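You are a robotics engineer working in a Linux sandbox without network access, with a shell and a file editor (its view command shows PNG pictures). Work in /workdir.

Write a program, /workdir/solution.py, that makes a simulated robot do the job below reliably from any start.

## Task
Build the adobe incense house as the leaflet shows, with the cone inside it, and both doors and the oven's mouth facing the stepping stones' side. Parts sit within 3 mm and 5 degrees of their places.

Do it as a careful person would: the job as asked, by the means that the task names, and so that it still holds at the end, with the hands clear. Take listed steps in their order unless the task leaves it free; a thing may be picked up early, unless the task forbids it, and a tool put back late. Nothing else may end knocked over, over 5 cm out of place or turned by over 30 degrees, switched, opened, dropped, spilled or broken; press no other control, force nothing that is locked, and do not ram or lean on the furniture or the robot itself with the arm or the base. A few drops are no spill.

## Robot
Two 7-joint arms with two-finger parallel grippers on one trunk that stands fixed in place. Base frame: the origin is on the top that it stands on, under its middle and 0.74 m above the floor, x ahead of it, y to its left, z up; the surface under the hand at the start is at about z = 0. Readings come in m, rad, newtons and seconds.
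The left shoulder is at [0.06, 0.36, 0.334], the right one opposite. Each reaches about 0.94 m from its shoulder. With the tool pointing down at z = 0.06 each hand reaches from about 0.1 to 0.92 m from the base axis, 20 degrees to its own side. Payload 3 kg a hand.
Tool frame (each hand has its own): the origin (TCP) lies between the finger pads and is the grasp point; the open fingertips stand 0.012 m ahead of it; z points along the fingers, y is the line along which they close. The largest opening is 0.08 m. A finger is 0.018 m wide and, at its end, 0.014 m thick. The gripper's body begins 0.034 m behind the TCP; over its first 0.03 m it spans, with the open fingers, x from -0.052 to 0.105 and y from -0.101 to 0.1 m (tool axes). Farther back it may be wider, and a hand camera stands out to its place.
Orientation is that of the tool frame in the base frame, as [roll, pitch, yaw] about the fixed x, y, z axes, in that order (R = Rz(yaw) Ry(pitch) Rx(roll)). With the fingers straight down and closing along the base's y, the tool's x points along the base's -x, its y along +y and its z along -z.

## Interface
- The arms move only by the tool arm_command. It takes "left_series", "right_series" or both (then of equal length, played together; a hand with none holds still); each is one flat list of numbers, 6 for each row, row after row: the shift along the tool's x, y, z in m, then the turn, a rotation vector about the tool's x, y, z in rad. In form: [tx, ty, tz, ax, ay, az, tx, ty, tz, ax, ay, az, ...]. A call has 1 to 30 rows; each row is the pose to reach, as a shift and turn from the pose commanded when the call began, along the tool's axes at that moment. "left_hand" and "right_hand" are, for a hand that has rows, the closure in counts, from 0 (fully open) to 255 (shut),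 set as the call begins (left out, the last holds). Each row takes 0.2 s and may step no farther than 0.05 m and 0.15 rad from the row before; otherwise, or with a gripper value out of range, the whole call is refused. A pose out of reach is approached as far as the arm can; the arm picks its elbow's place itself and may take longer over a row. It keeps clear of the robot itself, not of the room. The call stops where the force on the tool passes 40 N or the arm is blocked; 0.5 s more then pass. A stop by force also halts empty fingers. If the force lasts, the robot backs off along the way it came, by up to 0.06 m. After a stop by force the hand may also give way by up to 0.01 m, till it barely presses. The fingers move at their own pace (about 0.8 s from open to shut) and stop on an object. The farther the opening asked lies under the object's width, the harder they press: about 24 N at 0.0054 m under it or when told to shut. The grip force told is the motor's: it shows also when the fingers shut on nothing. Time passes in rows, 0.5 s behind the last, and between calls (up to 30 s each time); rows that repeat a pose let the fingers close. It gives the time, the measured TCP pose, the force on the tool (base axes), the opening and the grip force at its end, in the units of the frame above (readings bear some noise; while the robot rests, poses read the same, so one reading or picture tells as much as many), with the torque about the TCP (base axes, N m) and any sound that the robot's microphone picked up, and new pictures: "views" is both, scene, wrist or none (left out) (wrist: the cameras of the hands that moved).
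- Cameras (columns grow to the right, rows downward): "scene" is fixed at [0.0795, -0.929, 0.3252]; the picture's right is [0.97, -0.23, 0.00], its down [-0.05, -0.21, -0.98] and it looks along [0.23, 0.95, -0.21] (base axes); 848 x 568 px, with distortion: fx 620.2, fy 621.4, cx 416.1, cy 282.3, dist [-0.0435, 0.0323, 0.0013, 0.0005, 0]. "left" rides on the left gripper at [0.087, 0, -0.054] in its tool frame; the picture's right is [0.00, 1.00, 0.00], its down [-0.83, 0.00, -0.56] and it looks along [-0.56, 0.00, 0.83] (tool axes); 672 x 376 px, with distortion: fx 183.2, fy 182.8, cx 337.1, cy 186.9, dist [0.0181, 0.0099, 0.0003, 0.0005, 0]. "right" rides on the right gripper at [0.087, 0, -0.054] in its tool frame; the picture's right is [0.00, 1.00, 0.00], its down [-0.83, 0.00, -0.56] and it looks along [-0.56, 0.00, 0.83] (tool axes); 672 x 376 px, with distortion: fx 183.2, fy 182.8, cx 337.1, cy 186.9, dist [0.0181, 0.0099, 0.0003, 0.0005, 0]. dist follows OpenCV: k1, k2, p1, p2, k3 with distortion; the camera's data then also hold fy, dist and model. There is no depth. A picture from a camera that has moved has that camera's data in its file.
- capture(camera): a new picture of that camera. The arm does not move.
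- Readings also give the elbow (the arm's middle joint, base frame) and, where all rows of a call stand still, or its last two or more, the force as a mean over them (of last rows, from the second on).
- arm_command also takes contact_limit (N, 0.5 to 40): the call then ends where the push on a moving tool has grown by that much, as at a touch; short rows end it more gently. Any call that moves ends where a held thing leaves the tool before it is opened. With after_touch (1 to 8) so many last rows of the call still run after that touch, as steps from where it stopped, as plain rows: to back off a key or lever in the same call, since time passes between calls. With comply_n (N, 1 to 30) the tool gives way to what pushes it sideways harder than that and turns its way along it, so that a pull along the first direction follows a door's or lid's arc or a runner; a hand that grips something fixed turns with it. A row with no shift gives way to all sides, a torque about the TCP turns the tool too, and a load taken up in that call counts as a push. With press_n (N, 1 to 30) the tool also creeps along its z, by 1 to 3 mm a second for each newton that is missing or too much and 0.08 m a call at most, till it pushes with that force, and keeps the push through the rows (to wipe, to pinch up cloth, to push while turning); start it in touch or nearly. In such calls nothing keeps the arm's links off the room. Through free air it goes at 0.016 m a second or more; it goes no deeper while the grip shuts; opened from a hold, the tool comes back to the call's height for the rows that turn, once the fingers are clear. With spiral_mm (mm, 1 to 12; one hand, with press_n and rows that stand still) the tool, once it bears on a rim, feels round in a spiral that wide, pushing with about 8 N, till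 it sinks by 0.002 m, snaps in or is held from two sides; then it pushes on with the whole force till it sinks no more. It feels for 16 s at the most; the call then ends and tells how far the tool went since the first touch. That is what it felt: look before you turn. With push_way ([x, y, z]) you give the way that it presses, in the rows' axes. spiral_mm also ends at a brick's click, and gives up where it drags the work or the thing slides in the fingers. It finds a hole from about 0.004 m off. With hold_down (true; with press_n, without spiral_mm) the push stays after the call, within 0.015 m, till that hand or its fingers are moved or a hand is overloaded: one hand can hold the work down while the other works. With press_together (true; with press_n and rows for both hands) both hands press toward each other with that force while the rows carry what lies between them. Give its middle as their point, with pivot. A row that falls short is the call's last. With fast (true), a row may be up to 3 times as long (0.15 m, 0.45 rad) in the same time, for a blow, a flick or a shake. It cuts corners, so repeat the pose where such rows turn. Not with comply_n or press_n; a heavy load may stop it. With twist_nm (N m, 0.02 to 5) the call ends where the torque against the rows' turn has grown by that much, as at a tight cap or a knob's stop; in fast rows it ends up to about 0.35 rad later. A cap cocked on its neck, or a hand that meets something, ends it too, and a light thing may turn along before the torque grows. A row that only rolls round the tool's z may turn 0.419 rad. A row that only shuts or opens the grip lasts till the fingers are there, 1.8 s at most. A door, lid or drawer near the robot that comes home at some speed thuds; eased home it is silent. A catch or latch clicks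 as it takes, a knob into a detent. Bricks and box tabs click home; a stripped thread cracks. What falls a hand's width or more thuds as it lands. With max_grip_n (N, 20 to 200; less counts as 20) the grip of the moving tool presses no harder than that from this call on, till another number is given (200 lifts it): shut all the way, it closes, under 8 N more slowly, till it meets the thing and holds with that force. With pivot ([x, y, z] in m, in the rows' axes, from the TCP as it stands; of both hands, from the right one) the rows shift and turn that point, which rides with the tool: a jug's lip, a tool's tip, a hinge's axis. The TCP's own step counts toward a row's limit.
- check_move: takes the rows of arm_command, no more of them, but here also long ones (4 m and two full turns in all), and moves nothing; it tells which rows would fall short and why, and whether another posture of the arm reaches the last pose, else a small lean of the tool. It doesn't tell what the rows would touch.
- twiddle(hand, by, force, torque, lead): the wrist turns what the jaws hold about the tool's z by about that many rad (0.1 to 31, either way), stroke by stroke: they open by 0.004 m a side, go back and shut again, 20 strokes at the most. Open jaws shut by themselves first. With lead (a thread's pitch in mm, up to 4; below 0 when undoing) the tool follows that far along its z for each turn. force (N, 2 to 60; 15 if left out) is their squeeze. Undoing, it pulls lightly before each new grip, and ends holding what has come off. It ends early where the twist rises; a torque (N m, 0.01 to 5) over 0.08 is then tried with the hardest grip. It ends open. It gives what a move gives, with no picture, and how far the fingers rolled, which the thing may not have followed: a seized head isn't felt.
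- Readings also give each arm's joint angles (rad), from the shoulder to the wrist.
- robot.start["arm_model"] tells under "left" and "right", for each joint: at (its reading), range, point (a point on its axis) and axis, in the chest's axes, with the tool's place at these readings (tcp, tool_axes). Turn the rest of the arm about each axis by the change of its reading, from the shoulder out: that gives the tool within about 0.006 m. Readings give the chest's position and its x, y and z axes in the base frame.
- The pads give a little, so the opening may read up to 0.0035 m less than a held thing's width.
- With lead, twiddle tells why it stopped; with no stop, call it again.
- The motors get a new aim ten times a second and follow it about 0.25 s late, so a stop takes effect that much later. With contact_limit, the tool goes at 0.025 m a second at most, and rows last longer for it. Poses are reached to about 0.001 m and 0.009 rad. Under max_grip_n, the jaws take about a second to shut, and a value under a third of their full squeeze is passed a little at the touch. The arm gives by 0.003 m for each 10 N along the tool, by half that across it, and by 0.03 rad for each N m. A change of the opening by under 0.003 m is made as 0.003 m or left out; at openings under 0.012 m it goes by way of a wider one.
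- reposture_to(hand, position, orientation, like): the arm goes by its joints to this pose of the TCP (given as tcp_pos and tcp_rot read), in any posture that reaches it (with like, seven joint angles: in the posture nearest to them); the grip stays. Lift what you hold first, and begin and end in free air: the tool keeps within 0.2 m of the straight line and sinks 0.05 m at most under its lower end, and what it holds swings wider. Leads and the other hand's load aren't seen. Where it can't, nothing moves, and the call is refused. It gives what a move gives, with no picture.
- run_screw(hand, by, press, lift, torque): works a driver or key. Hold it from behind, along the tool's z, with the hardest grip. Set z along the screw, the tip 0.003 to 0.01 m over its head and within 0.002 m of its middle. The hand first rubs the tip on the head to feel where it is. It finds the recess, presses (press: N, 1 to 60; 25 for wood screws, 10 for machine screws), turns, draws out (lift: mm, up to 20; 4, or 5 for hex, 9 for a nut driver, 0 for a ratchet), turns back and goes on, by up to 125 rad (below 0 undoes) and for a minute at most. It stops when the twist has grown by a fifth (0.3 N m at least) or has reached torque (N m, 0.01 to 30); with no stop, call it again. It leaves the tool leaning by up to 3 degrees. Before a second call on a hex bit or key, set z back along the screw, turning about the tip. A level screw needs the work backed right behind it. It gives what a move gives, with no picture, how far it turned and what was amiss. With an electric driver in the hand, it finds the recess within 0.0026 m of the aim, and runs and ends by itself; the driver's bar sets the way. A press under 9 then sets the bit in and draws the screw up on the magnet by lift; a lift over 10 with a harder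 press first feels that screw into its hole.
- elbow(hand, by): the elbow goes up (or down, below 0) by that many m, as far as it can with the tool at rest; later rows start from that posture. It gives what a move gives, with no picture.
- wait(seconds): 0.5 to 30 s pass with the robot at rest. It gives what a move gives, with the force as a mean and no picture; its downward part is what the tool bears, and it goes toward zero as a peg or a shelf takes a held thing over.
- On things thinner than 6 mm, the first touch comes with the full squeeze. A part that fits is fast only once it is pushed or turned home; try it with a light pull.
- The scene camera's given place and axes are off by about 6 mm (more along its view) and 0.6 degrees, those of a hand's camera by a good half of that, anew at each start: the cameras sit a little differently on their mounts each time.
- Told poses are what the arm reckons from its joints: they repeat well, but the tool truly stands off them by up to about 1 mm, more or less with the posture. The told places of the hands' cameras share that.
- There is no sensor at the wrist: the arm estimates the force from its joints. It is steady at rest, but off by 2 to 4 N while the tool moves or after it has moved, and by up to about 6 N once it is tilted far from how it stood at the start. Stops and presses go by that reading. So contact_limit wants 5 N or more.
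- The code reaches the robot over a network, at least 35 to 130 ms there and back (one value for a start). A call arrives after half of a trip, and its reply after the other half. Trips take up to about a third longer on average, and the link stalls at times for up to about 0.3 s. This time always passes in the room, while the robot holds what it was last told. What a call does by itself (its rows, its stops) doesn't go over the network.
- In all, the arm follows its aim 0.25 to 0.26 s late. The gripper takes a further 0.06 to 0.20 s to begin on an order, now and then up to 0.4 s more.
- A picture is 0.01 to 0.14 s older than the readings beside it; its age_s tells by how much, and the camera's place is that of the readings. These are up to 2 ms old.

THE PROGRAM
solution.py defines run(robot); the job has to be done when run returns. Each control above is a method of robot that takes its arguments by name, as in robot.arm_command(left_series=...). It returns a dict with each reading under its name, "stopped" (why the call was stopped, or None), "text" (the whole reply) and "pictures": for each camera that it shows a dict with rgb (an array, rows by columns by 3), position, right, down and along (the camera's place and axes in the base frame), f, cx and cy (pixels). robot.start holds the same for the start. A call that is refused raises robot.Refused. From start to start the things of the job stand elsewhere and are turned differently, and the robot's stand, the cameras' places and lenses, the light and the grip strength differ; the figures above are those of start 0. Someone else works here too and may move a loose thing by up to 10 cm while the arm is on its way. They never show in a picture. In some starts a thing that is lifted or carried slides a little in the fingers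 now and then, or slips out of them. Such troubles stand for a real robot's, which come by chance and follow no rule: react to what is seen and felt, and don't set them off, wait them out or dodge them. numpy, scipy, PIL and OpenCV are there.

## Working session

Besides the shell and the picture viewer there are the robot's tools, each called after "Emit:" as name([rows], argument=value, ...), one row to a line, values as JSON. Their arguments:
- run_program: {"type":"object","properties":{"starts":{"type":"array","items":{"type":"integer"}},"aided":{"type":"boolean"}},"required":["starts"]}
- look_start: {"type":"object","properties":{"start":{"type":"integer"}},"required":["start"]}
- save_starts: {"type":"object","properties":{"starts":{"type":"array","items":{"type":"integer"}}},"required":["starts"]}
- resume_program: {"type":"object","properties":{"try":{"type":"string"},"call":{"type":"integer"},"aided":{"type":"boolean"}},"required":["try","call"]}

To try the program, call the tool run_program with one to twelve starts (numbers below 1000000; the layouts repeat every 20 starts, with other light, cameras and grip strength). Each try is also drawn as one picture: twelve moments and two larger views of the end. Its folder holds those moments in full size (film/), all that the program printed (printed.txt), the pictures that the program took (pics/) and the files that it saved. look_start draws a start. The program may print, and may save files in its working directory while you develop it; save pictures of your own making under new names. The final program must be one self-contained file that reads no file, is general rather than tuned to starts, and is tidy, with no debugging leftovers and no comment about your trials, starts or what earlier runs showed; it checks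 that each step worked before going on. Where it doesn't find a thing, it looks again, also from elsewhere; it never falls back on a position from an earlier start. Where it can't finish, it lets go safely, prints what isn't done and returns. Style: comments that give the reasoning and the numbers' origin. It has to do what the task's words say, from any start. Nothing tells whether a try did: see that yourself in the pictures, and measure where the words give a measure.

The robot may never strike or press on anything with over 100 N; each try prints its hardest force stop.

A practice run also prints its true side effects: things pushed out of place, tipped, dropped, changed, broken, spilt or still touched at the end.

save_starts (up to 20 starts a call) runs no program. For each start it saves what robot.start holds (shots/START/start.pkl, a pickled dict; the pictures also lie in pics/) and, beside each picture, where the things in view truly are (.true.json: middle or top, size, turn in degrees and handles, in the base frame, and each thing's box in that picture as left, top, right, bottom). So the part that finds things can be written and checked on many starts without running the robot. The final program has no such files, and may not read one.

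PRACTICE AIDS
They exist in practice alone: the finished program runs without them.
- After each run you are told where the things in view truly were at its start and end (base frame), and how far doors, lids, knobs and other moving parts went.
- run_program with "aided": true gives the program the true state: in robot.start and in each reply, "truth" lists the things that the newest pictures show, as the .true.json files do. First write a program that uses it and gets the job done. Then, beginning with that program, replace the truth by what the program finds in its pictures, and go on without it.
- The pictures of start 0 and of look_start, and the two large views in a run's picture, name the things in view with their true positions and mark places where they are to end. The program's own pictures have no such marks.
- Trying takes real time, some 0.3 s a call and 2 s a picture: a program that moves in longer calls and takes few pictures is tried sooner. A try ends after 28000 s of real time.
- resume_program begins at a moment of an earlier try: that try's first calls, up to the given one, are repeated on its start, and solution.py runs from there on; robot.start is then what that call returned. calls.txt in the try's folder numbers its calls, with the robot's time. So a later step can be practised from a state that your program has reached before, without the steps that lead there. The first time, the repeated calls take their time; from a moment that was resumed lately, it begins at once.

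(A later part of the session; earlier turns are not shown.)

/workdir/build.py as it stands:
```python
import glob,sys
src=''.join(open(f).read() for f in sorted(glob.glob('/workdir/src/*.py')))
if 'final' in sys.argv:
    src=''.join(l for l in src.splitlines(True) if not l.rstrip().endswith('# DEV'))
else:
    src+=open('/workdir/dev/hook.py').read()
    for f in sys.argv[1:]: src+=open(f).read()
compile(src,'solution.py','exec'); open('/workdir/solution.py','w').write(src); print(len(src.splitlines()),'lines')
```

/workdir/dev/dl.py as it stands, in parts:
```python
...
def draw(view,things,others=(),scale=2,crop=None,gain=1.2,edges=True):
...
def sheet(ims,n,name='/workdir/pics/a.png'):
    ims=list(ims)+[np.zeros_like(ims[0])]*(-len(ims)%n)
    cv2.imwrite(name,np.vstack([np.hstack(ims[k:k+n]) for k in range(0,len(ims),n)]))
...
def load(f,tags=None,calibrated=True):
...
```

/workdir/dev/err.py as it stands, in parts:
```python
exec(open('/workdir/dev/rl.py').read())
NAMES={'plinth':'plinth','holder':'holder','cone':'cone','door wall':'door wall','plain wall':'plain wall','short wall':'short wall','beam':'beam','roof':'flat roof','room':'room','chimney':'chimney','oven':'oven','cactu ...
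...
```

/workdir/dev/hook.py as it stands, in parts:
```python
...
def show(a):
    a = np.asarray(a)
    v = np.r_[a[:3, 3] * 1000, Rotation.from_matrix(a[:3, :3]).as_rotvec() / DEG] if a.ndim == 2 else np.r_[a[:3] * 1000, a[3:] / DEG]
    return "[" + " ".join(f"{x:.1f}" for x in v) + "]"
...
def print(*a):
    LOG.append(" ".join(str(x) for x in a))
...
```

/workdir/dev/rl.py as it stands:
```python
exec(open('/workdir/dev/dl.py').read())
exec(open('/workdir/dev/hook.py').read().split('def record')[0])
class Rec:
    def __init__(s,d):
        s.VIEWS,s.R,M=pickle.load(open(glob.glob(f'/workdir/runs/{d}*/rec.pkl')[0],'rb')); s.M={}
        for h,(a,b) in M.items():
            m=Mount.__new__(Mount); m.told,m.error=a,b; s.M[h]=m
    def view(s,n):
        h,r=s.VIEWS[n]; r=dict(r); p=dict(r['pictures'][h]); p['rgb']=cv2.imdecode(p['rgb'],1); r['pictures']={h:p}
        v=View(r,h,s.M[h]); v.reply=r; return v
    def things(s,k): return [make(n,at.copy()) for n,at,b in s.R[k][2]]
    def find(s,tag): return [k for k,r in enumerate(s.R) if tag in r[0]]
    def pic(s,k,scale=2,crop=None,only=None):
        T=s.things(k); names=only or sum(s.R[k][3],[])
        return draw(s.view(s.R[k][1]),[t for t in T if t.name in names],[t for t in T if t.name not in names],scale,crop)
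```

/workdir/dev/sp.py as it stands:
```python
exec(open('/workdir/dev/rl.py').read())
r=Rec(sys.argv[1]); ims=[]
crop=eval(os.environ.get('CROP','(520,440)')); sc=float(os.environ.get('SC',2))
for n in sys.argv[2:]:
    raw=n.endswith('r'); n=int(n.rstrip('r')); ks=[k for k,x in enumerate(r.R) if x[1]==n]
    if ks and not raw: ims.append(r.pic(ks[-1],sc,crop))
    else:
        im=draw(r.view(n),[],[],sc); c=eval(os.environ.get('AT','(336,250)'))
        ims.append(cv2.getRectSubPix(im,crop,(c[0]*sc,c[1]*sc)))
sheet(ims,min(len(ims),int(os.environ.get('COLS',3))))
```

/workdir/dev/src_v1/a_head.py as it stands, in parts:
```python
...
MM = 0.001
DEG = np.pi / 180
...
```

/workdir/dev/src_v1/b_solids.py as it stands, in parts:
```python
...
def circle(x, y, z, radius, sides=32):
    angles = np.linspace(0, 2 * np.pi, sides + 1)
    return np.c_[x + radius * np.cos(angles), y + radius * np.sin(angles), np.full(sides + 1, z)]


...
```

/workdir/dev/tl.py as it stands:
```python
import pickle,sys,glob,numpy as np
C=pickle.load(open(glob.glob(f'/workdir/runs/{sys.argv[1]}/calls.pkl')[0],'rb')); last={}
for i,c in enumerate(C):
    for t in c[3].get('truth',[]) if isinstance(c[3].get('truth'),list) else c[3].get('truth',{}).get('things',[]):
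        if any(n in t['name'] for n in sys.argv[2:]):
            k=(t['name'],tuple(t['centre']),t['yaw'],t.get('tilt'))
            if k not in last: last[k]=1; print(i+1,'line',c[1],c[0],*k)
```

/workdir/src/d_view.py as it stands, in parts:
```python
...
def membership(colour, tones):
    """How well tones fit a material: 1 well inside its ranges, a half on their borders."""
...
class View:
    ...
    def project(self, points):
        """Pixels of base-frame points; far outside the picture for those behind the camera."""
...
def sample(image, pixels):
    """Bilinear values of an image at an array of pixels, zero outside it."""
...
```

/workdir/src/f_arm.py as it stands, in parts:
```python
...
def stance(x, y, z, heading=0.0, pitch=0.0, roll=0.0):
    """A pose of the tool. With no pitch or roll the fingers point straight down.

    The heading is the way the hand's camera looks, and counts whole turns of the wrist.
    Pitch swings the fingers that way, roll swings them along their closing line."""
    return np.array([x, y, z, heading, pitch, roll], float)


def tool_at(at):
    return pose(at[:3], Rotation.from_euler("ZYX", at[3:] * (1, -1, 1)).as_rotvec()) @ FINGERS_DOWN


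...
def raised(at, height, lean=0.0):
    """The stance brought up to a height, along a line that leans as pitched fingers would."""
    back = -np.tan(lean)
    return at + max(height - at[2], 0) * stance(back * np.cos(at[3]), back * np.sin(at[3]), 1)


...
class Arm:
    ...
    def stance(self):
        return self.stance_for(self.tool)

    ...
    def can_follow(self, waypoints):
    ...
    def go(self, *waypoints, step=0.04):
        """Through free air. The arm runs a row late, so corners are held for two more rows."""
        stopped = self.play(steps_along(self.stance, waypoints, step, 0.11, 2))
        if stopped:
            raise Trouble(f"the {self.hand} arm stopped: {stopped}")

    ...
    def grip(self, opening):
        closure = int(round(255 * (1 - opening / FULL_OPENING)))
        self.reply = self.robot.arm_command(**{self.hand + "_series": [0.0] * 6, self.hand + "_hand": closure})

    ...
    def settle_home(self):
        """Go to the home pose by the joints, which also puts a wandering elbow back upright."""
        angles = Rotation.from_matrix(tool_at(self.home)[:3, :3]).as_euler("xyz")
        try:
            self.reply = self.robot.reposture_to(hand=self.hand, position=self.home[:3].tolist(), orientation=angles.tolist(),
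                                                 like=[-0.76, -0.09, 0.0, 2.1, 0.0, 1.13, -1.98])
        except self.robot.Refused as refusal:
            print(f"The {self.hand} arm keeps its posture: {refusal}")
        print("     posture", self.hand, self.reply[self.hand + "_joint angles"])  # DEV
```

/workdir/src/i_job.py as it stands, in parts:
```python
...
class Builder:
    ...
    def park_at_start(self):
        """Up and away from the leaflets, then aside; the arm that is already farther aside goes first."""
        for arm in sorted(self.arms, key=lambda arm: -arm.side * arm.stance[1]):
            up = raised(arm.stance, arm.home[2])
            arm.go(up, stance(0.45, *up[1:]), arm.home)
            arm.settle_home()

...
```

View /workdir/pics/a.png

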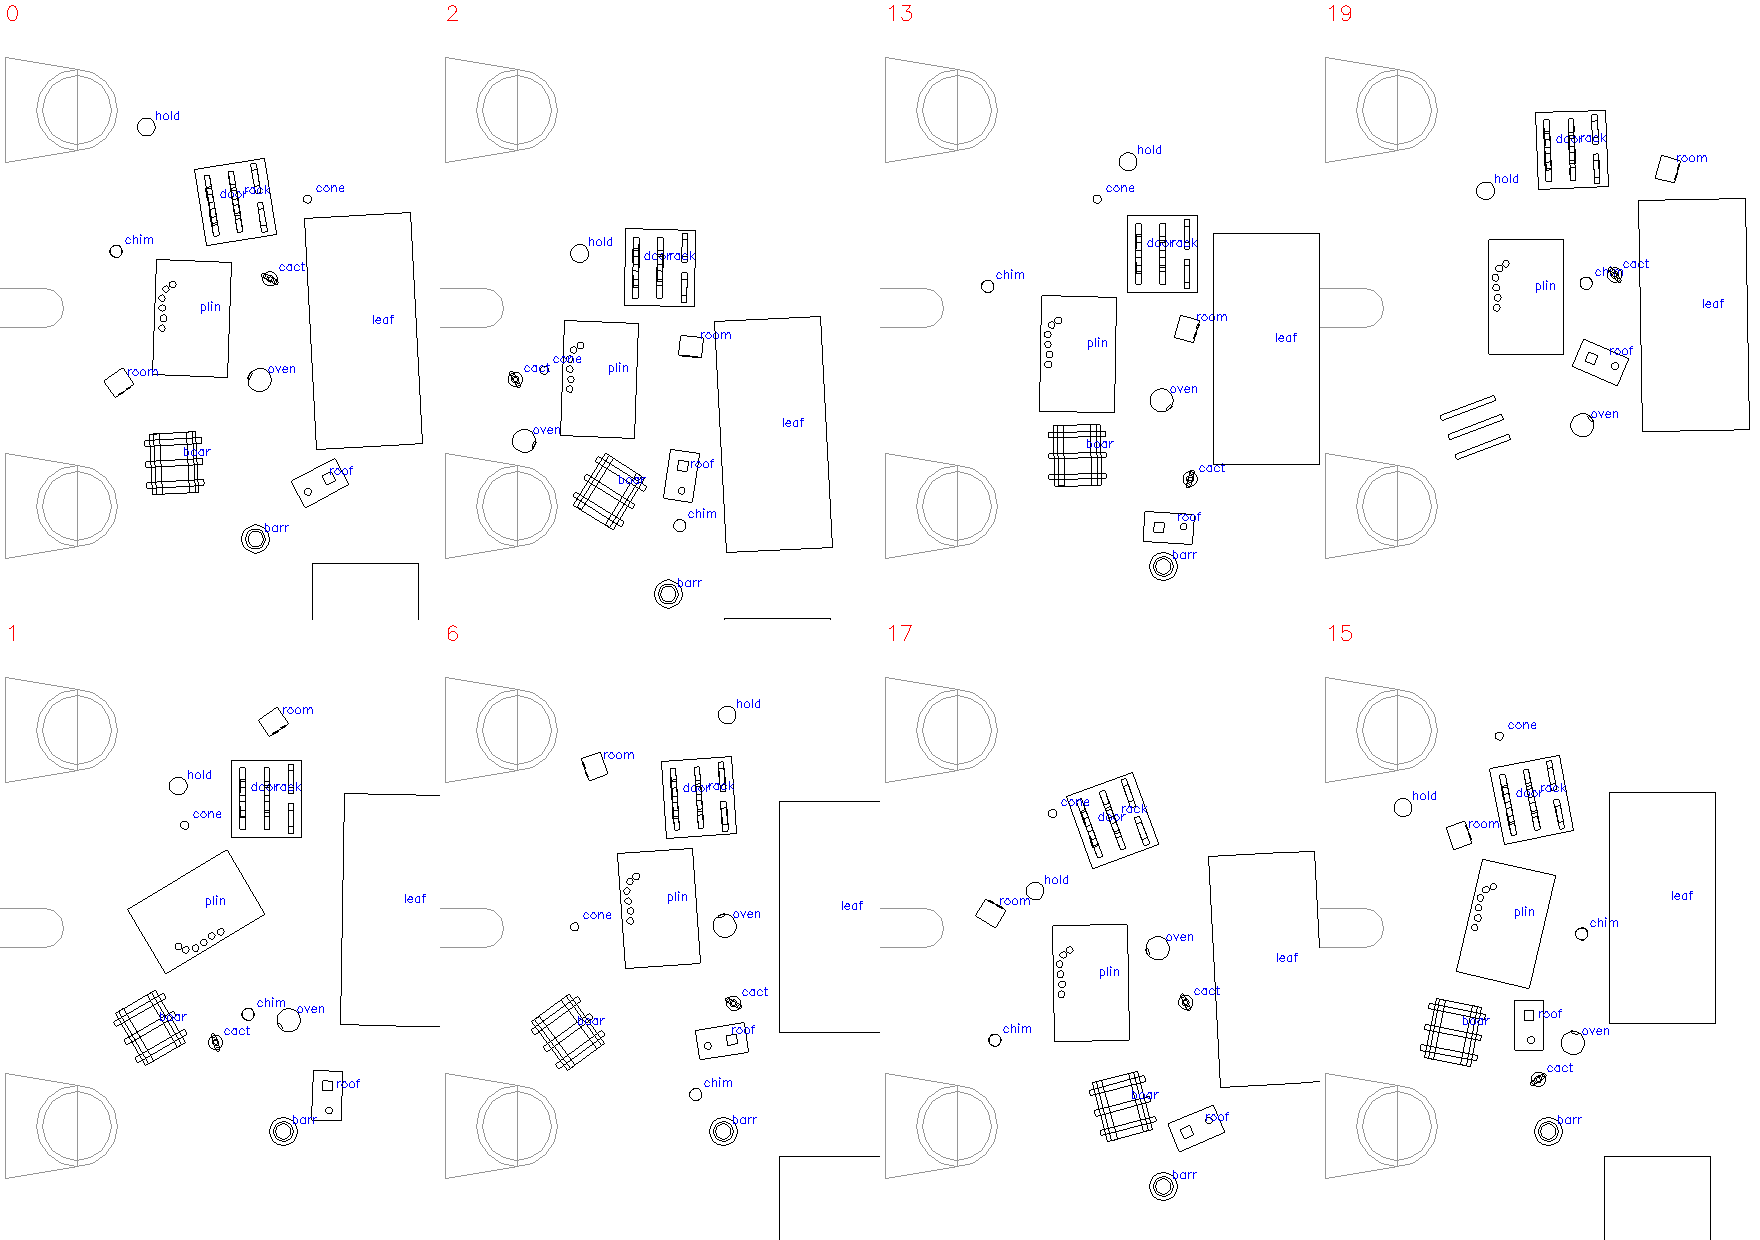

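```bash
cd /workdir && cat dev/x5.py | head -30; python3 - <<'E'
import json,glob
for s in (1,21,3,23,2):
    for f in sorted(glob.glob(f'/workdir/shots/{s}/**/*scene*.true.json',recursive=True))[:1]:
        T=json.load(open(f)); T=T if isinstance(T,list) else T['things']
        print(s,[(t['name'],t['centre'],t.get('yaw')) for t in T if 'plinth' in t['name'] or 'oven' in t['name']])
E
ls shots
cat > dev/x6.py <<'E'

def _run(robot):
    b = Builder(robot); b.park_at_start(); L, R = b.arms
    J = lambda a: " ".join(f"{x:.2f}" for x in a.reply[a.hand + "_joint angles"])
    def home(arm, j1):
        angles = Rotation.from_matrix(tool_at(arm.home)[:3, :3]).as_euler("xyz")
        arm.reply = robot.reposture_to(hand=arm.hand, position=arm.home[:3].tolist(), orientation=angles.tolist(), like=[j1, -0.09, -0.76 - j1, 2.1, 0.0, 1.13, -1.98])
    for j1 in (-0.76, 0.3, 1.2):
        for way in ([stance(0.35, -0.36, 0.27, 90 * DEG), stance(0.35, 0.1, 0.2, 110 * DEG), stance(0.28, 0.27, 0.2, 110 * DEG)],
                    [stance(0.35, -0.36, 0.27, 90 * DEG), stance(0.25, -0.05, 0.2, 110 * DEG), stance(0.14, 0.08, 0.16, 110 * DEG)],
                    [stance(0.35, -0.36, 0.27, 90 * DEG), stance(0.3, -0.3, 0.16, 0 * DEG)]):
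            home(R, j1); print("home", j1, J(R))
            try:
                for at in way: R.go(at); print("   ", show(at), J(R), R.reply["right_elbow"])
            except Trouble as t: print(t)
            R.go(stance(0.4, R.stance[1], 0.36, 90 * DEG), R.home)
    home(R, -0.76)
    for arm, mid, heading, pitches in ((L, stance(0.3, 0.0, 0.2, -90 * DEG), -90, (28, 32, 36)), (R, stance(0.3, -0.1, 0.2, 90 * DEG), 90, (-48, -53, -58))):
        arm.grip(0.056)
        arm.go(stance(0.4, 0.3 * arm.side, 0.3, heading * DEG), mid)
        for pitch in pitches:
            for dh in (0, 15):
                res = []
                for d in (0.02, 0.014, 0.008, 0.002):
                    h = (heading - dh) * DEG; u = np.array([np.cos(h), np.sin(h)]) * np.sign(pitch)
                    at = stance(*(np.array([0.073, -0.241]) - d * u), 0.024 + (abs(pitch) > 30) * 0.006, h, pitch * DEG)
                    ok = arm.can_follow([raised(at, 0.15, pitch * DEG), at]); res.append(ok)
                    if not ok: break
                print(arm.hand, pitch, dh, res)
        arm.go(stance(0.4, 0.3 * arm.side, 0.3, heading * DEG), arm.home)
E
python3 build.py dev/x6.py
```

```text
def run(robot):
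    def mk(hand):
        a = Arm.__new__(Arm); a.robot, a.hand, a.side, a.reply = robot, hand, SIDE[hand], robot.start; return a
    a = mk("right"); H, P = 94.4 * DEG, 12 * DEG
    def chk(tag, way, step):
        rows = steps_along(a.stance, way, step, 4 * step)[:30]
        r = robot.check_move(**a.series(rows)); t = r.get("right hand would fall short")
        if t:
            m = re.search(r"\(row (\d+)", t); t = show(rows[int(m.group(1)) - 1]) + t[:330]
        builtins.print(tag, step, len(rows), t)
    c, h = stance(0.335, 0.264, 0.18, H, P), stance(0.246, 0.264, 0.11, H, P)
    for step in (0.1, 0.04, 0.015):
        chk("slant", [c, h], step)
    chk("level .18", [c, stance(0.2, 0.264, 0.18, H, P)], 0.015)
    chk("level .14", [stance(0.36, 0.264, 0.14, H, P), stance(0.2, 0.264, 0.14, H, P)], 0.015)
    chk("level .11", [stance(0.36, 0.264, 0.11, H, P), stance(0.2, 0.264, 0.11, H, P)], 0.015)
    chk("level .25", [stance(0.36, 0.264, 0.25, H, P), stance(0.2, 0.264, 0.25, H, P)], 0.02)
    chk("from y .11", [stance(0.246, 0.1, 0.11, H, P), stance(0.246, 0.35, 0.11, H, P)], 0.015)
    chk("from y .18", [stance(0.246, 0.1, 0.18, H, P), stance(0.246, 0.35, 0.18, H, P)], 0.015)
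    a.go(c)
    for k in range(1, 12):
        at = c + (h - c) * k / 10
        a.reply = r = robot.arm_command(**a.series([at] * 2))
        builtins.print(show(a.stance), r["right_joint angles"], r["right_elbow"], [v for kk, v in r.items() if "reach" in kk])
        if np.linalg.norm(a.stance - at) > 0.015: break
1 [('clay yard plinth', [0.277, 0.029, 0.007], 31.0), ('dome oven', [0.445, -0.168, 0.02], -54.0)]
3 [('clay yard plinth', [0.214, -0.023, 0.007], 86.0), ('dome oven', [0.475, -0.065, 0.02], -42.0)]
2 [('clay yard plinth', [0.21, -0.13, 0.007], -92.0)]
0
1
10
11
12
13
14
15
16
17
18
19
2
3
4
5
6
7
8
9
1871 lines
```

Emit:
run_program(starts=[2])

```text
start 2: the program ran to its end; ended at 59 s after 21 calls; force stops 0; side effects: none; picture: runs/017_start2/film.png
truly, at the start (base frame, m): clay yard plinth middle [0.21, -0.13, 0.007], turned -92.0 degrees; door wall middle [0.276, 0.073, 0.042], turned -91.0 degrees; plain wall middle [0.32, 0.073, 0.042], turned -91.0 degrees; short wall middle [0.365, 0.109, 0.042], turned -91.0 degrees; short wall middle [0.364, 0.037, 0.042], turned -91.0 degrees; roof beam middle [0.249, -0.302, 0.019], turned -32.0 degrees; roof beam middle [0.228, -0.334, 0.019], turned -32.0 degrees; roof beam middle [0.208, -0.366, 0.019], turned -32.0 degrees; flat roof middle [0.359, -0.305, 0.011], turned -98.0 degrees; upper room middle [0.377, -0.07, 0.016], turned -6.0 degrees; chimney pot middle [0.356, -0.396, 0.013], turned 63.0 degrees; incense holder middle [0.174, 0.099, 0.008], turned -76.0 degrees; adobe house leaflet middle [0.526, -0.23, 0.133], turned -87.0 degrees; slotted drying block middle [0.32, 0.073, 0.008], turned -91.0 degrees; extruder barrel middle [0.335, -0.52, 0.05],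 turned -90.0 degrees
truly, at the end (base frame, m): clay yard plinth middle [0.21, -0.13, 0.007], turned -92.0 degrees; door wall middle [0.276, 0.073, 0.042], turned -91.0 degrees; plain wall middle [0.32, 0.073, 0.042], turned -91.0 degrees; short wall middle [0.365, 0.109, 0.042], turned -91.0 degrees; short wall middle [0.364, 0.037, 0.042], turned -91.0 degrees; roof beam middle [0.249, -0.302, 0.019], turned -32.0 degrees; roof beam middle [0.228, -0.334, 0.019], turned -32.0 degrees; roof beam middle [0.208, -0.366, 0.019], turned -32.0 degrees; flat roof middle [0.359, -0.305, 0.011], turned -98.0 degrees; upper room middle [0.377, -0.07, 0.016], turned -6.0 degrees; chimney pot middle [0.356, -0.396, 0.013], turned 63.0 degrees; incense holder middle [0.174, 0.099, 0.008], turned -76.0 degrees; incense cone middle [0.11, -0.113, 0.016], turned 104.0 degrees; ribbed drying board middle [0.228, -0.334, 0.007], turned -122.0 degrees; adobe house leaflet middle [0.526, -0.23, 0.133], turned -87.0 degrees; extruder barrel middle [0.335, -0.52, 0.05], turned -90.0 degrees
real 51 cpu 1 seated 0 troubles 0 ['CRASH Traceback (most recent call last):\n  File "solution.py", line 1834, in run']
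```

```bash
cd /workdir && cut -c1-250 runs/017_start2/log.txt
```

```text
     posture right [-0.703, -0.091, -0.052, 2.103, -0.01, 1.133, -1.97]
     posture left [-0.716, -0.091, -0.044, 2.103, -0.003, 1.131, -1.981]
home -0.76 -0.70 -0.09 -0.05 2.10 -0.01 1.13 -1.97
    [350.0 -360.0 270.0 90.0 0.0 0.0] -0.29 -0.82 0.31 2.93 0.27 1.02 -1.78 [-0.1042, -0.2849, 0.606]
    [350.0 100.0 200.0 110.0 0.0 0.0] -0.02 0.33 1.05 2.21 -0.40 0.81 -0.63 [0.204, -0.2921, 0.6191]
    [280.0 270.0 200.0 110.0 0.0 0.0] 0.53 0.68 0.85 1.70 -0.58 1.03 -0.35 [0.238, -0.184, 0.5439]
home -0.76 -0.66 -0.10 -0.10 2.11 -0.01 1.13 -1.97
    [350.0 -360.0 270.0 90.0 0.0 0.0] -0.29 -0.82 0.31 2.92 0.26 1.03 -1.78 [-0.1021, -0.2859, 0.607]
    [250.0 -50.0 200.0 110.0 0.0 0.0] 0.16 -0.51 0.94 2.78 0.60 0.78 -1.34 [-0.0618, -0.3119, 0.633]
    [140.0 80.0 160.0 110.0 0.0 0.0] -0.21 -0.28 1.65 2.55 0.49 0.62 -0.88 [-0.015, -0.2601, 0.6362]
home -0.76 -0.78 -0.09 0.02 2.10 0.01 1.13 -1.99
    [350.0 -360.0 270.0 90.0 0.0 0.0] -0.29 -0.81 0.32 2.92 0.26 1.02 -1.77 [-0.0991, -0.285, 0.609]
short [300.0 -300.0 160.0 0.0 0.0 0.0] [309.4 -310.4 180.4 16.8 0.0 -0.0] time_s: 58.2
left_tcp_pos: [0.44, 0.7203, 0.3596]
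left_tcp_rot: [-3.142, 0.002, 1.918]
left_wrist_force: [-2.8, -1.3, -0.8]
left_ft_torque: [0.04, -0.31, -0.32]
left_grip_width: 0.08
left_grip_force: 0.1
left_joint angles: [-0.712, -0.091, -0.045, 2.103, -0.003, 1.131, -1.979]
left_elbow: [0.0982, 0.3979, 0.656]
right_tcp_pos: [0.3094, -0.3104, 0.1804]
right_tcp_rot: [-3.141, 0.0, -2.848]
right_wrist_force: [0.4, -0.6, 0.7]
right_ft_torque: [0.21, -0.02, 0.02]
right_grip_width: 0.08
right_grip_force: 0.0
right_joint angles: [-0.757, -1.513, 1.292, 3.033, 1.288, 1.543, -0.946]
right_elbow: [-0.1137, -0.087, 0.3749]
right hand out of reach, approached as far as the arm can: row 13 (row 13: the arm would meet the robot's body; short by 0.007 m and 0.07 rad)
right joints allow a turn about the tool's z of: [0.0, -2.618]
chest position: [0.0002, -0.0001, 0.334]
chest axes: [[1.0, 0.0, 0.0], [0.0, 1.0, 0.0], [0.0, 0.0, 1.0]]
the right arm fell short of its aim
short [436.4 -682.8 360.0 71.8 0.0 0.0] [314.0 -310.2 189.8 20.4 0.0 0.1] time_s: 59.1
left_tcp_pos: [0.44, 0.7202, 0.3596]
left_tcp_rot: [-3.142, 0.002, 1.918]
left_wrist_force: [-2.9, -0.9, -0.9]
left_ft_torque: [0.03, -0.29, -0.32]
left_grip_width: 0.08
left_grip_force: 0.0
left_joint angles: [-0.712, -0.091, -0.045, 2.103, -0.003, 1.131, -1.979]
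left_elbow: [0.0982, 0.3979, 0.656]
right_tcp_pos: [0.314, -0.3102, 0.1898]
right_tcp_rot: [3.14, 0.0, -2.785]
right_wrist_force: [-0.5, 1.3, -0.2]
right_ft_torque: [-0.22, -0.09, 0.15]
right_grip_width: 0.08
right_grip_force: 0.0
right_joint angles: [-0.77, -1.477, 1.244, 3.014, 1.236, 1.52, -1.005]
right_elbow: [-0.11, -0.0869, 0.3901]
right hand out of reach, approached as far as the arm can: row 1 (row 1: the arm would meet the robot's body; short by 0.006 m and 0.035 rad)
right joints allow a turn about the tool's z of: [0.0, -2.618]
chest position: [0.0002, -0.0001, 0.334]
chest axes: [[1.0, 0.0, 0.0], [0.0, 1.0, 0.0], [0.0, 0.0, 1.0]]
CRASH Traceback (most recent call last):
  File "solution.py", line 1834, in run
    _run(Spy(robot))
    ~~~~^^^^^^^^^^^^
  File "solution.py", line 1857, in _run
    R.go(stance(0.4, R.stance[1], 0.36, 90 * DEG), R.home)
    ~~~~^^^^^^^^^^^^^^^^^^^^^^^^^^^^^^^^^^^^^^^^^^^^^^^^^^
  File "solution.py", line 913, in go
    stopped = self.play(steps_along(self.stance, waypoints, step, 0.11, 2))
  File "solution.py", line 908, in play
    raise Trouble(f"the {self.hand} arm fell short of its aim")
<run_path>.Trouble: the right arm fell short of its aim
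```

```bash
cd /workdir && python3 - <<'E'
s=open('dev/x6.py').read()
s=s.replace("[stance(0.35, -0.36, 0.27, 90 * DEG), stance(0.25, -0.05, 0.2, 110 * DEG), stance(0.14, 0.08, 0.16, 110 * DEG)],\n","[stance(0.35, -0.36, 0.27, 90 * DEG), stance(0.25, -0.05, 0.2, 110 * DEG), stance(0.14, 0.08, 0.16, 110 * DEG), stance(0.3, 0.0, 0.2, 110 * DEG), stance(0.35, 0.2, 0.2, 110 * DEG)],\n")
s=s.replace("[stance(0.35, -0.36, 0.27, 90 * DEG), stance(0.3, -0.3, 0.16, 0 * DEG)]","[stance(0.35, -0.6, 0.27, 90 * DEG), stance(0.35, -0.3, 0.2, 90 * DEG), stance(0.27, 0.0, 0.2, 90 * DEG), stance(0.33, 0.264, 0.18, 94 * DEG, 12 * DEG)]")
s=s.replace("for j1 in (-0.76, 0.3, 1.2)","for j1 in (-0.76, 0.6, -2.0)")
open('dev/x6.py','w').write(s)
E
python3 build.py dev/x6.py
```

```text
1871 lines
```

Emit:
run_program(starts=[2])

```text
start 2: the program ran to its end; ended at 159 s after 54 calls; force stops 0; side effects: none; picture: runs/018_start2/film.png
truly, at the start (base frame, m): clay yard plinth middle [0.21, -0.13, 0.007], turned -92.0 degrees; door wall middle [0.276, 0.073, 0.042], turned -91.0 degrees; plain wall middle [0.32, 0.073, 0.042], turned -91.0 degrees; short wall middle [0.365, 0.109, 0.042], turned -91.0 degrees; short wall middle [0.364, 0.037, 0.042], turned -91.0 degrees; roof beam middle [0.249, -0.302, 0.019], turned -32.0 degrees; roof beam middle [0.228, -0.334, 0.019], turned -32.0 degrees; roof beam middle [0.208, -0.366, 0.019], turned -32.0 degrees; flat roof middle [0.359, -0.305, 0.011], turned -98.0 degrees; upper room middle [0.377, -0.07, 0.016], turned -6.0 degrees; chimney pot middle [0.356, -0.396, 0.013], turned 63.0 degrees; incense holder middle [0.174, 0.099, 0.008], turned -76.0 degrees; adobe house leaflet middle [0.526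, -0.23, 0.133], turned -87.0 degrees; slotted drying block middle [0.32, 0.073, 0.008], turned -91.0 degrees; extruder barrel middle [0.335, -0.52, 0.05], turned -90.0 degrees
truly, at the end (base frame, m): clay yard plinth middle [0.21, -0.13, 0.007], turned -92.0 degrees; door wall middle [0.276, 0.073, 0.042], turned -91.0 degrees; plain wall middle [0.32, 0.073, 0.042], turned -91.0 degrees; short wall middle [0.365, 0.109, 0.042], turned -91.0 degrees; short wall middle [0.364, 0.037, 0.042], turned -91.0 degrees; roof beam middle [0.249, -0.302, 0.019], turned -32.0 degrees; roof beam middle [0.228, -0.334, 0.019], turned -32.0 degrees; roof beam middle [0.208, -0.366, 0.019], turned -32.0 degrees; flat roof middle [0.359, -0.305, 0.011], turned -98.0 degrees; upper room middle [0.377, -0.07, 0.016], turned -6.0 degrees; chimney pot middle [0.356, -0.396, 0.013], turned 63.0 degrees; incense holder middle [0.174, 0.099, 0.008], turned -76.0 degrees; incense cone middle [0.11, -0.113, 0.016], turned 104.0 degrees; dome oven middle [0.073, -0.242, 0.02], turned 69.0 degrees; clay cactus middle [0.057, -0.13, 0.034], turned 120.0 degrees; extruder leaflet middle [0.534, -0.775, 0.133], turned -90.0 degrees
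real 141 cpu 2 seated 0 troubles 0 ['CRASH Traceback (most recent call last):\n  File "solution.py", line 1834, in run']
```

```bash
cd /workdir && cut -c1-200 runs/018_start2/log.txt | grep -v -e ^left_ -e ^right_ -e ^chest
```

```text
     posture right [-0.719, -0.094, -0.037, 2.108, -0.003, 1.122, -1.977]
     posture left [-0.705, -0.094, -0.052, 2.107, -0.009, 1.126, -1.97]
home -0.76 -0.72 -0.09 -0.04 2.10 -0.01 1.13 -1.97
    [350.0 -360.0 270.0 90.0 0.0 0.0] -0.29 -0.82 0.32 2.93 0.27 1.02 -1.79 [-0.1029, -0.2839, 0.6069]
    [350.0 100.0 200.0 110.0 0.0 0.0] -0.02 0.33 1.04 2.21 -0.40 0.80 -0.63 [0.204, -0.292, 0.619]
    [280.0 270.0 200.0 110.0 0.0 0.0] 0.54 0.68 0.84 1.70 -0.59 1.03 -0.34 [0.236, -0.1829, 0.545]
home -0.76 -0.67 -0.10 -0.08 2.11 -0.01 1.12 -1.97
    [350.0 -360.0 270.0 90.0 0.0 0.0] -0.29 -0.81 0.30 2.92 0.26 1.04 -1.78 [-0.1019, -0.287, 0.6079]
    [250.0 -50.0 200.0 110.0 0.0 0.0] 0.16 -0.53 0.96 2.79 0.62 0.78 -1.35 [-0.067, -0.312, 0.6309]
    [140.0 80.0 160.0 110.0 0.0 0.0] -0.21 -0.29 1.65 2.55 0.51 0.64 -0.89 [-0.0201, -0.259, 0.634]
    [300.0 0.0 200.0 110.0 0.0 0.0] -0.15 -0.29 1.17 2.58 0.42 0.72 -1.25 [0.013, -0.2758, 0.6461]
    [350.0 200.0 200.0 110.0 0.0 0.0] 0.30 0.58 0.89 1.86 -0.55 0.96 -0.48 [0.2489, -0.233, 0.569]
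home -0.76 -0.72 -0.09 -0.04 2.10 -0.00 1.13 -1.98
    [350.0 -600.0 270.0 90.0 0.0 0.0] -0.65 -0.45 -0.05 2.70 -0.03 0.89 -2.24 [0.0079, -0.326, 0.6549]
    [350.0 -300.0 200.0 90.0 0.0 0.0] -0.16 -0.63 0.46 3.00 0.39 0.76 -1.64 [-0.0581, -0.304, 0.633]
    [270.0 0.0 200.0 90.0 0.0 0.0] -0.01 -0.35 1.10 2.63 0.48 0.72 -0.87 [-0.013, -0.2851, 0.6441]
    [330.0 264.0 180.0 94.0 12.0 0.0] 0.40 0.69 0.84 1.82 -0.61 0.72 -0.13 [0.2607, -0.2081, 0.542]
home 0.6 0.48 -0.25 -1.16 2.10 -0.25 1.16 -1.79
    [350.0 -360.0 270.0 90.0 0.0 0.0] 0.42 -0.85 -0.45 2.92 -0.38 1.06 -1.26 [-0.0981, -0.47, 0.598]
    [350.0 100.0 200.0 110.0 0.0 0.0] 1.03 0.16 -0.02 2.23 0.01 0.74 -0.92 [0.1301, -0.2471, 0.632]
    [280.0 270.0 200.0 110.0 0.0 0.0] 1.03 0.51 0.24 1.72 -0.14 0.93 -0.60 [0.1591, -0.1582, 0.57]
home 0.6 0.48 -0.24 -1.16 2.09 -0.24 1.16 -1.79
    [350.0 -360.0 270.0 90.0 0.0 0.0] 0.42 -0.86 -0.46 2.92 -0.40 1.06 -1.26 [-0.0999, -0.471, 0.596]
    [250.0 -50.0 200.0 110.0 0.0 0.0] 1.05 -0.33 -0.04 2.81 -0.01 0.67 -0.89 [0.05, -0.3828, 0.6599]
    [140.0 80.0 160.0 110.0 0.0 0.0] 1.19 0.01 0.20 2.57 -0.00 0.55 -0.53 [0.0758, -0.2749, 0.6491]
    [300.0 0.0 200.0 110.0 0.0 0.0] 0.98 -0.13 0.00 2.60 -0.00 0.66 -0.93 [0.082, -0.3261, 0.6583]
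    [350.0 200.0 200.0 110.0 0.0 0.0] 1.09 0.39 0.00 1.89 -0.01 0.86 -0.82 [0.151, -0.1841, 0.5939]
home 0.6 0.50 -0.25 -1.18 2.09 -0.26 1.16 -1.78
    [350.0 -600.0 270.0 90.0 0.0 0.0] 0.21 -0.69 -0.89 2.67 -0.61 1.04 -1.78 [-0.0841, -0.4559, 0.611]
    [350.0 -300.0 200.0 90.0 0.0 0.0] 0.55 -0.63 -0.43 3.00 -0.37 0.76 -1.11 [-0.0301, -0.4551, 0.6329]
    [270.0 0.0 200.0 90.0 0.0 0.0] 1.03 -0.17 0.01 2.65 0.00 0.66 -0.53 [0.0729, -0.3361, 0.659]
    [330.0 264.0 180.0 94.0 12.0 0.0] 1.10 0.49 0.05 1.84 0.13 0.62 -0.59 [0.1559, -0.1609, 0.5741]
home -2.0 -1.85 -0.19 1.04 2.10 0.17 1.14 -2.11
    [350.0 -360.0 270.0 90.0 0.0 0.0] -0.88 -1.14 0.86 2.86 0.80 1.33 -2.23 [-0.061, -0.1159, 0.514]
    [350.0 100.0 200.0 110.0 0.0 0.0] -0.81 -0.94 1.66 2.14 1.05 1.19 -1.59 [-0.061, -0.1159, 0.514]
short [280.0 270.0 200.0 110.0 0.0 0.0] [289.5 247.9 200.1 110.2 -0.0 -0.0] time_s: 150.3
right hand out of reach, approached as far as the arm can: row 5 (row 5: the arm would meet the other arm; short by 0.024 m and 0.0 rad)
right joints allow a turn about the tool's z of: [0.0, -2.793]
the right arm fell short of its aim
CRASH Traceback (most recent call last):
  File "solution.py", line 1834, in run
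    _run(Spy(robot))
    ~~~~^^^^^^^^^^^^
  File "solution.py", line 1853, in _run
    home(R, j1); print("home", j1, J(R))
    ~~~~^^^^^^^
  File "solution.py", line 1848, in home
    arm.reply = robot.reposture_to(hand=arm.hand, position=arm.home[:3].tolist(), orientation=angles.tolist(), like=[j1, -0.09, -0.76 - j1, 2.1, 0.0, 1.13, -1.98])
                ~~~~~~~~~~~~~~~~~~^^^^^^^^^^^^^^^^^^^^^^^^^^^^^^^^^^^^^^^^^^^^^^^^^^^^^^^^^^^^^^^^^^^^^^^^^^^^^^^^^^^^^^^^^^^^^^^^^^^^^^^^^^^^^^^^^^^^^^^^^^^^^^^^^
  File "solution.py", line 1826, in g
    r = f(**k); CALLS.append((name, len(LOG), k, {a: b for a, b in r.items() if a != "pictures"}))
           ~~~~~~~~~~~~^^
Refused: it found no way there; nothing moved
```

```bash
cd /workdir && sed -i 's/like=\[-0.76, -0.09, 0.0, 2.1, 0.0, 1.13, -1.98\]/like=[0.48, -0.25, -1.16, 2.1, -0.25, 1.16, -1.79]/' src/f_arm.py && cat > dev/x6.py <<'E'

def _run(robot):
    b = Builder(robot); b.park_at_start(); L, R = b.arms
    for arm, mid, heading, pitches in ((L, stance(0.3, 0.0, 0.2, -90 * DEG), -90, (30, 36, 44)), (R, stance(0.3, -0.1, 0.2, 90 * DEG), 90, (-45, -53, -60))):
        arm.grip(0.056)
        arm.go(stance(0.4, 0.3 * arm.side, 0.3, heading * DEG), mid)
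        for pitch in pitches:
            for dh in (0, 15, 30):
                res = []
                for d in (0.03, 0.02, 0.014, 0.008, 0.002):
                    h = (heading - dh) * DEG; u = np.array([np.cos(h), np.sin(h)]) * np.sign(pitch)
                    at = stance(*(np.array([0.073, -0.241]) - d * u), 0.024 + (pitch > 31) * 0.008, h, pitch * DEG)
                    ok = arm.can_follow([raised(at, 0.11, pitch * DEG), at]); res.append(ok)
                    if not ok: break
                print(arm.hand, pitch, dh, res)
        arm.go(stance(0.4, 0.3 * arm.side, 0.3, heading * DEG), arm.home); arm.settle_home()
E
python3 build.py dev/x6.py
```

```text
1857 lines
```

Emit:
run_program(starts=[2])

```text
start 2: the program ran to its end; ended at 44 s after 78 calls; force stops 0; side effects: none; picture: runs/019_start2/film.png
truly, at the start (base frame, m): clay yard plinth middle [0.21, -0.13, 0.007], turned -92.0 degrees; door wall middle [0.276, 0.073, 0.042], turned -91.0 degrees; plain wall middle [0.32, 0.073, 0.042], turned -91.0 degrees; short wall middle [0.365, 0.109, 0.042], turned -91.0 degrees; short wall middle [0.364, 0.037, 0.042], turned -91.0 degrees; roof beam middle [0.249, -0.302, 0.019], turned -32.0 degrees; roof beam middle [0.228, -0.334, 0.019], turned -32.0 degrees; roof beam middle [0.208, -0.366, 0.019], turned -32.0 degrees; flat roof middle [0.359, -0.305, 0.011], turned -98.0 degrees; upper room middle [0.377, -0.07, 0.016], turned -6.0 degrees; chimney pot middle [0.356, -0.396, 0.013], turned 63.0 degrees; incense holder middle [0.174, 0.099, 0.008], turned -76.0 degrees; adobe house leaflet middle [0.526, -0.23, 0.133], turned -87.0 degrees; slotted drying block middle [0.32, 0.073, 0.008], turned -91.0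 degrees; extruder barrel middle [0.335, -0.52, 0.05], turned -90.0 degrees
truly, at the end (base frame, m): clay yard plinth middle [0.21, -0.13, 0.007], turned -92.0 degrees; door wall middle [0.276, 0.073, 0.042], turned -91.0 degrees; plain wall middle [0.32, 0.073, 0.042], turned -91.0 degrees; short wall middle [0.365, 0.109, 0.042], turned -91.0 degrees; short wall middle [0.364, 0.037, 0.042], turned -91.0 degrees; roof beam middle [0.249, -0.302, 0.019], turned -32.0 degrees; roof beam middle [0.228, -0.334, 0.019], turned -32.0 degrees; roof beam middle [0.208, -0.366, 0.019], turned -32.0 degrees; flat roof middle [0.359, -0.305, 0.011], turned -98.0 degrees; upper room middle [0.377, -0.07, 0.016], turned -6.0 degrees; chimney pot middle [0.356, -0.396, 0.013], turned 63.0 degrees; incense holder middle [0.174, 0.099, 0.008], turned -76.0 degrees; incense cone middle [0.11, -0.113, 0.016], turned 104.0 degrees; dome oven middle [0.073, -0.242, 0.02], turned 69.0 degrees; clay cactus middle [0.057, -0.13, 0.034], turned 120.0 degrees; extruder leaflet middle [0.534, -0.775, 0.133], turned -90.0 degrees
real 55 cpu 1 seated 0 troubles 0 []
```

```bash
cd /workdir && cut -c1-200 runs/019_start2/log.txt | grep -v -e ^left_ -e ^right_ -e ^chest
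```

```text
     posture right [0.48, -0.258, -1.162, 2.101, -0.26, 1.152, -1.782]
     posture left [0.49, -0.257, -1.171, 2.098, -0.258, 1.157, -1.784]
   check: left 4/4 [73.0 -211.0 24.0 -90.0 30.0 0.0] the arm would meet the other arm short by 0.067 m and 0.0 rad
left 30 0 [False]
   check: left 4/4 [73.5 -239.1 24.0 -105.0 30.0 0.0] the arm would meet the robot's body short by 0.012 m and 0.0 rad
left 30 15 [True, True, True, True, False]
   check: left 4/4 [77.0 -234.1 24.0 -120.0 30.0 0.0] the arm would meet the robot's body short by 0.008 m and 0.0 rad
left 30 30 [True, True, True, False]
left 36 0 [True, True, True, True, True]
left 36 15 [True, True, True, True, True]
   check: left 4/4 [74.0 -239.3 32.0 -120.0 36.0 0.0] the arm would meet the robot's body short by 0.014 m and 0.0 rad
left 36 30 [True, True, True, True, False]
   check: left 5/5 [73.0 -211.0 32.0 -90.0 44.0 0.0] the arm would meet the robot's body short by 0.054 m and 0.0 rad
left 44 0 [False]
left 44 15 [True, True, True, True, True]
   check: left 5/5 [74.0 -239.3 32.0 -120.0 44.0 0.0] the arm would meet the robot's body short by 0.012 m and 0.0 rad
left 44 30 [True, True, True, True, False]
     posture left [0.49, -0.253, -1.173, 2.096, -0.251, 1.161, -1.791]
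   check: right 3/5 [73.0 -125.0 110.0 90.0 -45.0 -0.0] the arm would meet the robot's body short by 0.015 m and 0.052 rad
right -45 0 [False]
   check: right 5/5 [76.6 -227.5 24.0 75.0 -45.0 0.0] the arm would meet the robot's body short by 0.006 m and 0.0 rad
right -45 15 [True, True, False]
   check: right 5/5 [80.0 -228.9 24.0 60.0 -45.0 0.0] the arm would meet the robot's body short by 0.01 m and 0.0 rad
right -45 30 [True, True, False]
   check: right 3/5 [73.0 -96.9 110.0 90.0 -53.0 -0.0] the arm would meet the robot's body short by 0.03 m and 0.122 rad
right -53 0 [False]
   check: right 5/5 [73.5 -239.1 24.0 75.0 -53.0 0.0] the arm would meet the robot's body short by 0.003 m and 0.0 rad
right -53 15 [True, True, True, True, False]
   check: right 5/5 [74.0 -239.3 24.0 60.0 -53.0 0.0] the arm would meet the robot's body short by 0.006 m and 0.0 rad
right -53 30 [True, True, True, True, False]
   check: right 3/5 [73.0 -62.0 110.0 90.0 -60.0 -0.0] the arm would meet the robot's body short by 0.036 m and 0.157 rad
right -60 0 [False]
right -60 15 [True, True, True, True, True]
right -60 30 [True, True, True, True, True]
     posture right [0.468, -0.244, -1.154, 2.098, -0.25, 1.157, -1.796]
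```

```bash
cd /workdir && export OMP_NUM_THREADS=1 OPENBLAS_NUM_THREADS=1; grep -n -A30 '== cactus' runs/015_start7/log.txt | grep -v -e trim -e check | cut -c1-170; CROP='(440,520)' SC=4 COLS=4 AT='(336,215)' python3 dev/sp.py 015_start7 90 91 91r 92r
```

```text
381:== cactus 981.8 828.3
382-  heading cactus 24 [392.2 34.6 0.5 0.0 -0.0 -14.6]
383-  plan cactus right cost 0.7 [392.2 34.6 54.5 165.4 -0.0 -0.0] [277.8 -19.1 61.0 174.3 0.3 -0.0] 7 3 0.18
384-     measure cactus #90 | cactus 68 0.93 [-0.6 -0.1 -0.0 0.0 0.0 -4.5]
385-     feel [0.2 -0.6 -0.6 0.3 0.0 0.0] None [2.0, -1.8, -0.5] 0.0326
386-     measure cactus #91 | cactus 147 0.98 [0.2 -0.1 0.2 0.0 0.0 -2.3]
389-   grip cactus 0.0113 21.4 [2.3, -0.9, -0.3]
390-     house cactus #92 | plinth 245 0.91 [-0.3 0.4 -0.3 -0.0 -0.0 0.0] | cactus 57 0.89 [0.1 -0.0 0.2 -0.0 0.1 -0.0]
391-     in hand [0.0 -0.0 0.0 0.0 0.1 0.0]
392-     feel [-0.1 -0.1 0.1 0.3 -0.1 -0.1] None [1.5, -1.3, 0.2] 0.0113
393-     house cactus #93 | plinth 240 0.97 [0.4 0.1 0.5 0.0 -0.1 -0.0] | cactus 55 0.95 [0.0 -0.0 0.0 0.0 -0.1 0.0]
394-     in hand [-0.0 -0.1 -0.0 0.0 -0.1 -0.0]
396-      call 613 arm_command stopped in row 9 (right hand): the force on the tool changed by as much as was asked; the commanded pose now lies on the row's line, as far
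397-     feel [-0.0 0.2 1.1 -0.2 0.1 0.4] stopped in row 9 (right hand): the force on the tool changed by as much as was asked; the commanded pose now lies on the row's l
398-   lowered cactus: 0.1 mm left
399-     house cactus #94 | plinth 281 0.96 [-0.3 -0.3 -0.6 0.1 -0.0 0.0] | cactus 55 0.80 [0.6 -0.4 -0.1 0.2 -0.5 0.3]
400-   seated cactus: 1.0 mm 0.6 deg [1.1 -0.2 0.5 -0.4 -0.4 0.0]
401-     posture right [-0.7, -0.093, -0.056, 2.105, -0.009, 1.131, -1.974]
```

View /workdir/pics/a.png

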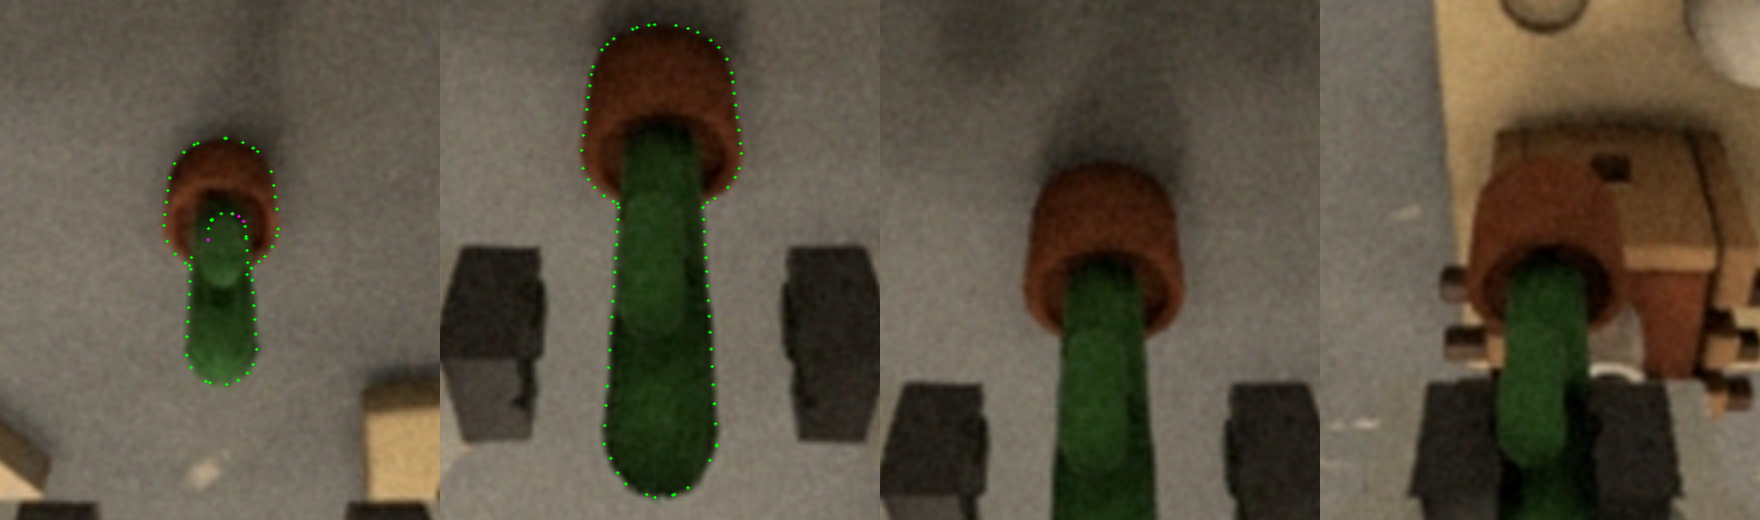

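```bash
cd /workdir && export OMP_NUM_THREADS=1 OPENBLAS_NUM_THREADS=1; grep -n -e 'hand beam' -A2 runs/015_start1/log.txt | cut -c1-150 | head -8; cat > dev/t32.py <<'E'
exec(open('/workdir/dev/rl.py').read())
r=Rec('015_start1'); k=r.find('hand beam')[0]; v=r.view(r.R[k][1])
m=membership('table',v.tones); im=draw(v,[],[],1)
px=v.project(circle(420,-60,0,64)*MM).astype(np.int32); cv2.polylines(im,[px],True,(0,255,0))
print(v.grey,[sample(v.tones,v.project(np.array([[0.42+dx,-0.06,0]]))).round(2).tolist() for dx in(-0.04,0,0.04)])
sheet([im,cv2.cvtColor((m*255).astype('uint8'),cv2.COLOR_GRAY2BGR)],2)
E
python3 dev/t32.py; for s in 1 3 4 5 7 8; do grep 'search cactus' runs/015_start$s/log.txt | head -1;  python3 dev/tl.py 015_start$s cactus | head -1; done
```

```text
218:     hand beam #55 | beam 58 0.98 [0.1 0.0 -0.1 0.0 -0.3 -0.0]
219-     in hand [-0.2 0.0 -0.3 -0.0 -0.3 0.0]
220-     bare [420.0 -60.0 0.0 0.0 0.0 61.0] 10973 0.48
--
235:     hand beam #62 | beam 58 1.00 [0.0 -0.0 -0.1 -0.0 0.2 -0.1]
236-     in hand [-0.2 0.0 -0.1 0.0 -0.1 0.1]
237-     bare [420.0 -60.0 0.0 0.0 0.0 91.3] 10669 0.20
--
[ 104.8  101.5   94.7] [[[0.03999999910593033, -0.0, 0.05000000074505806]], [[0.7300000190734863, 0.019999999552965164, -0.7599999904632568]], [[0.07000000029802322, 0.009999999776482582, -0.23999999463558197]]]
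  search cactus 0.86 [312.0 -207.5 0.4 0.0 0.0 -67.8]
1 line 0 arm_command clay cactus (0.312, -0.208, 0.034) 108.0 0
  search cactus 0.95 [405.2 -161.5 0.5 -0.0 -0.0 38.8]
1 line 0 arm_command clay cactus (0.406, -0.161, 0.034) 39.0 0
  search cactus 0.94 [344.3 -166.0 0.2 0.0 -0.0 -7.9]
1 line 0 arm_command clay cactus (0.344, -0.166, 0.034) -8.0 0
  search cactus 0.94 [319.9 -274.1 -0.4 0.0 -0.0 11.1]
1 line 0 arm_command clay cactus (0.319, -0.273, 0.034) 10.0 0
  search cactus 0.83 [392.5 35.0 0.3 -0.0 -0.0 165.0]
1 line 0 arm_command clay cactus (0.392, 0.035, 0.034) -14.0 0
  search cactus 0.96 [87.9 -151.5 0.4 0.0 0.0 44.7]
17 line 2 capture clay cactus (0.088, -0.151, 0.034) 44.0 0
```

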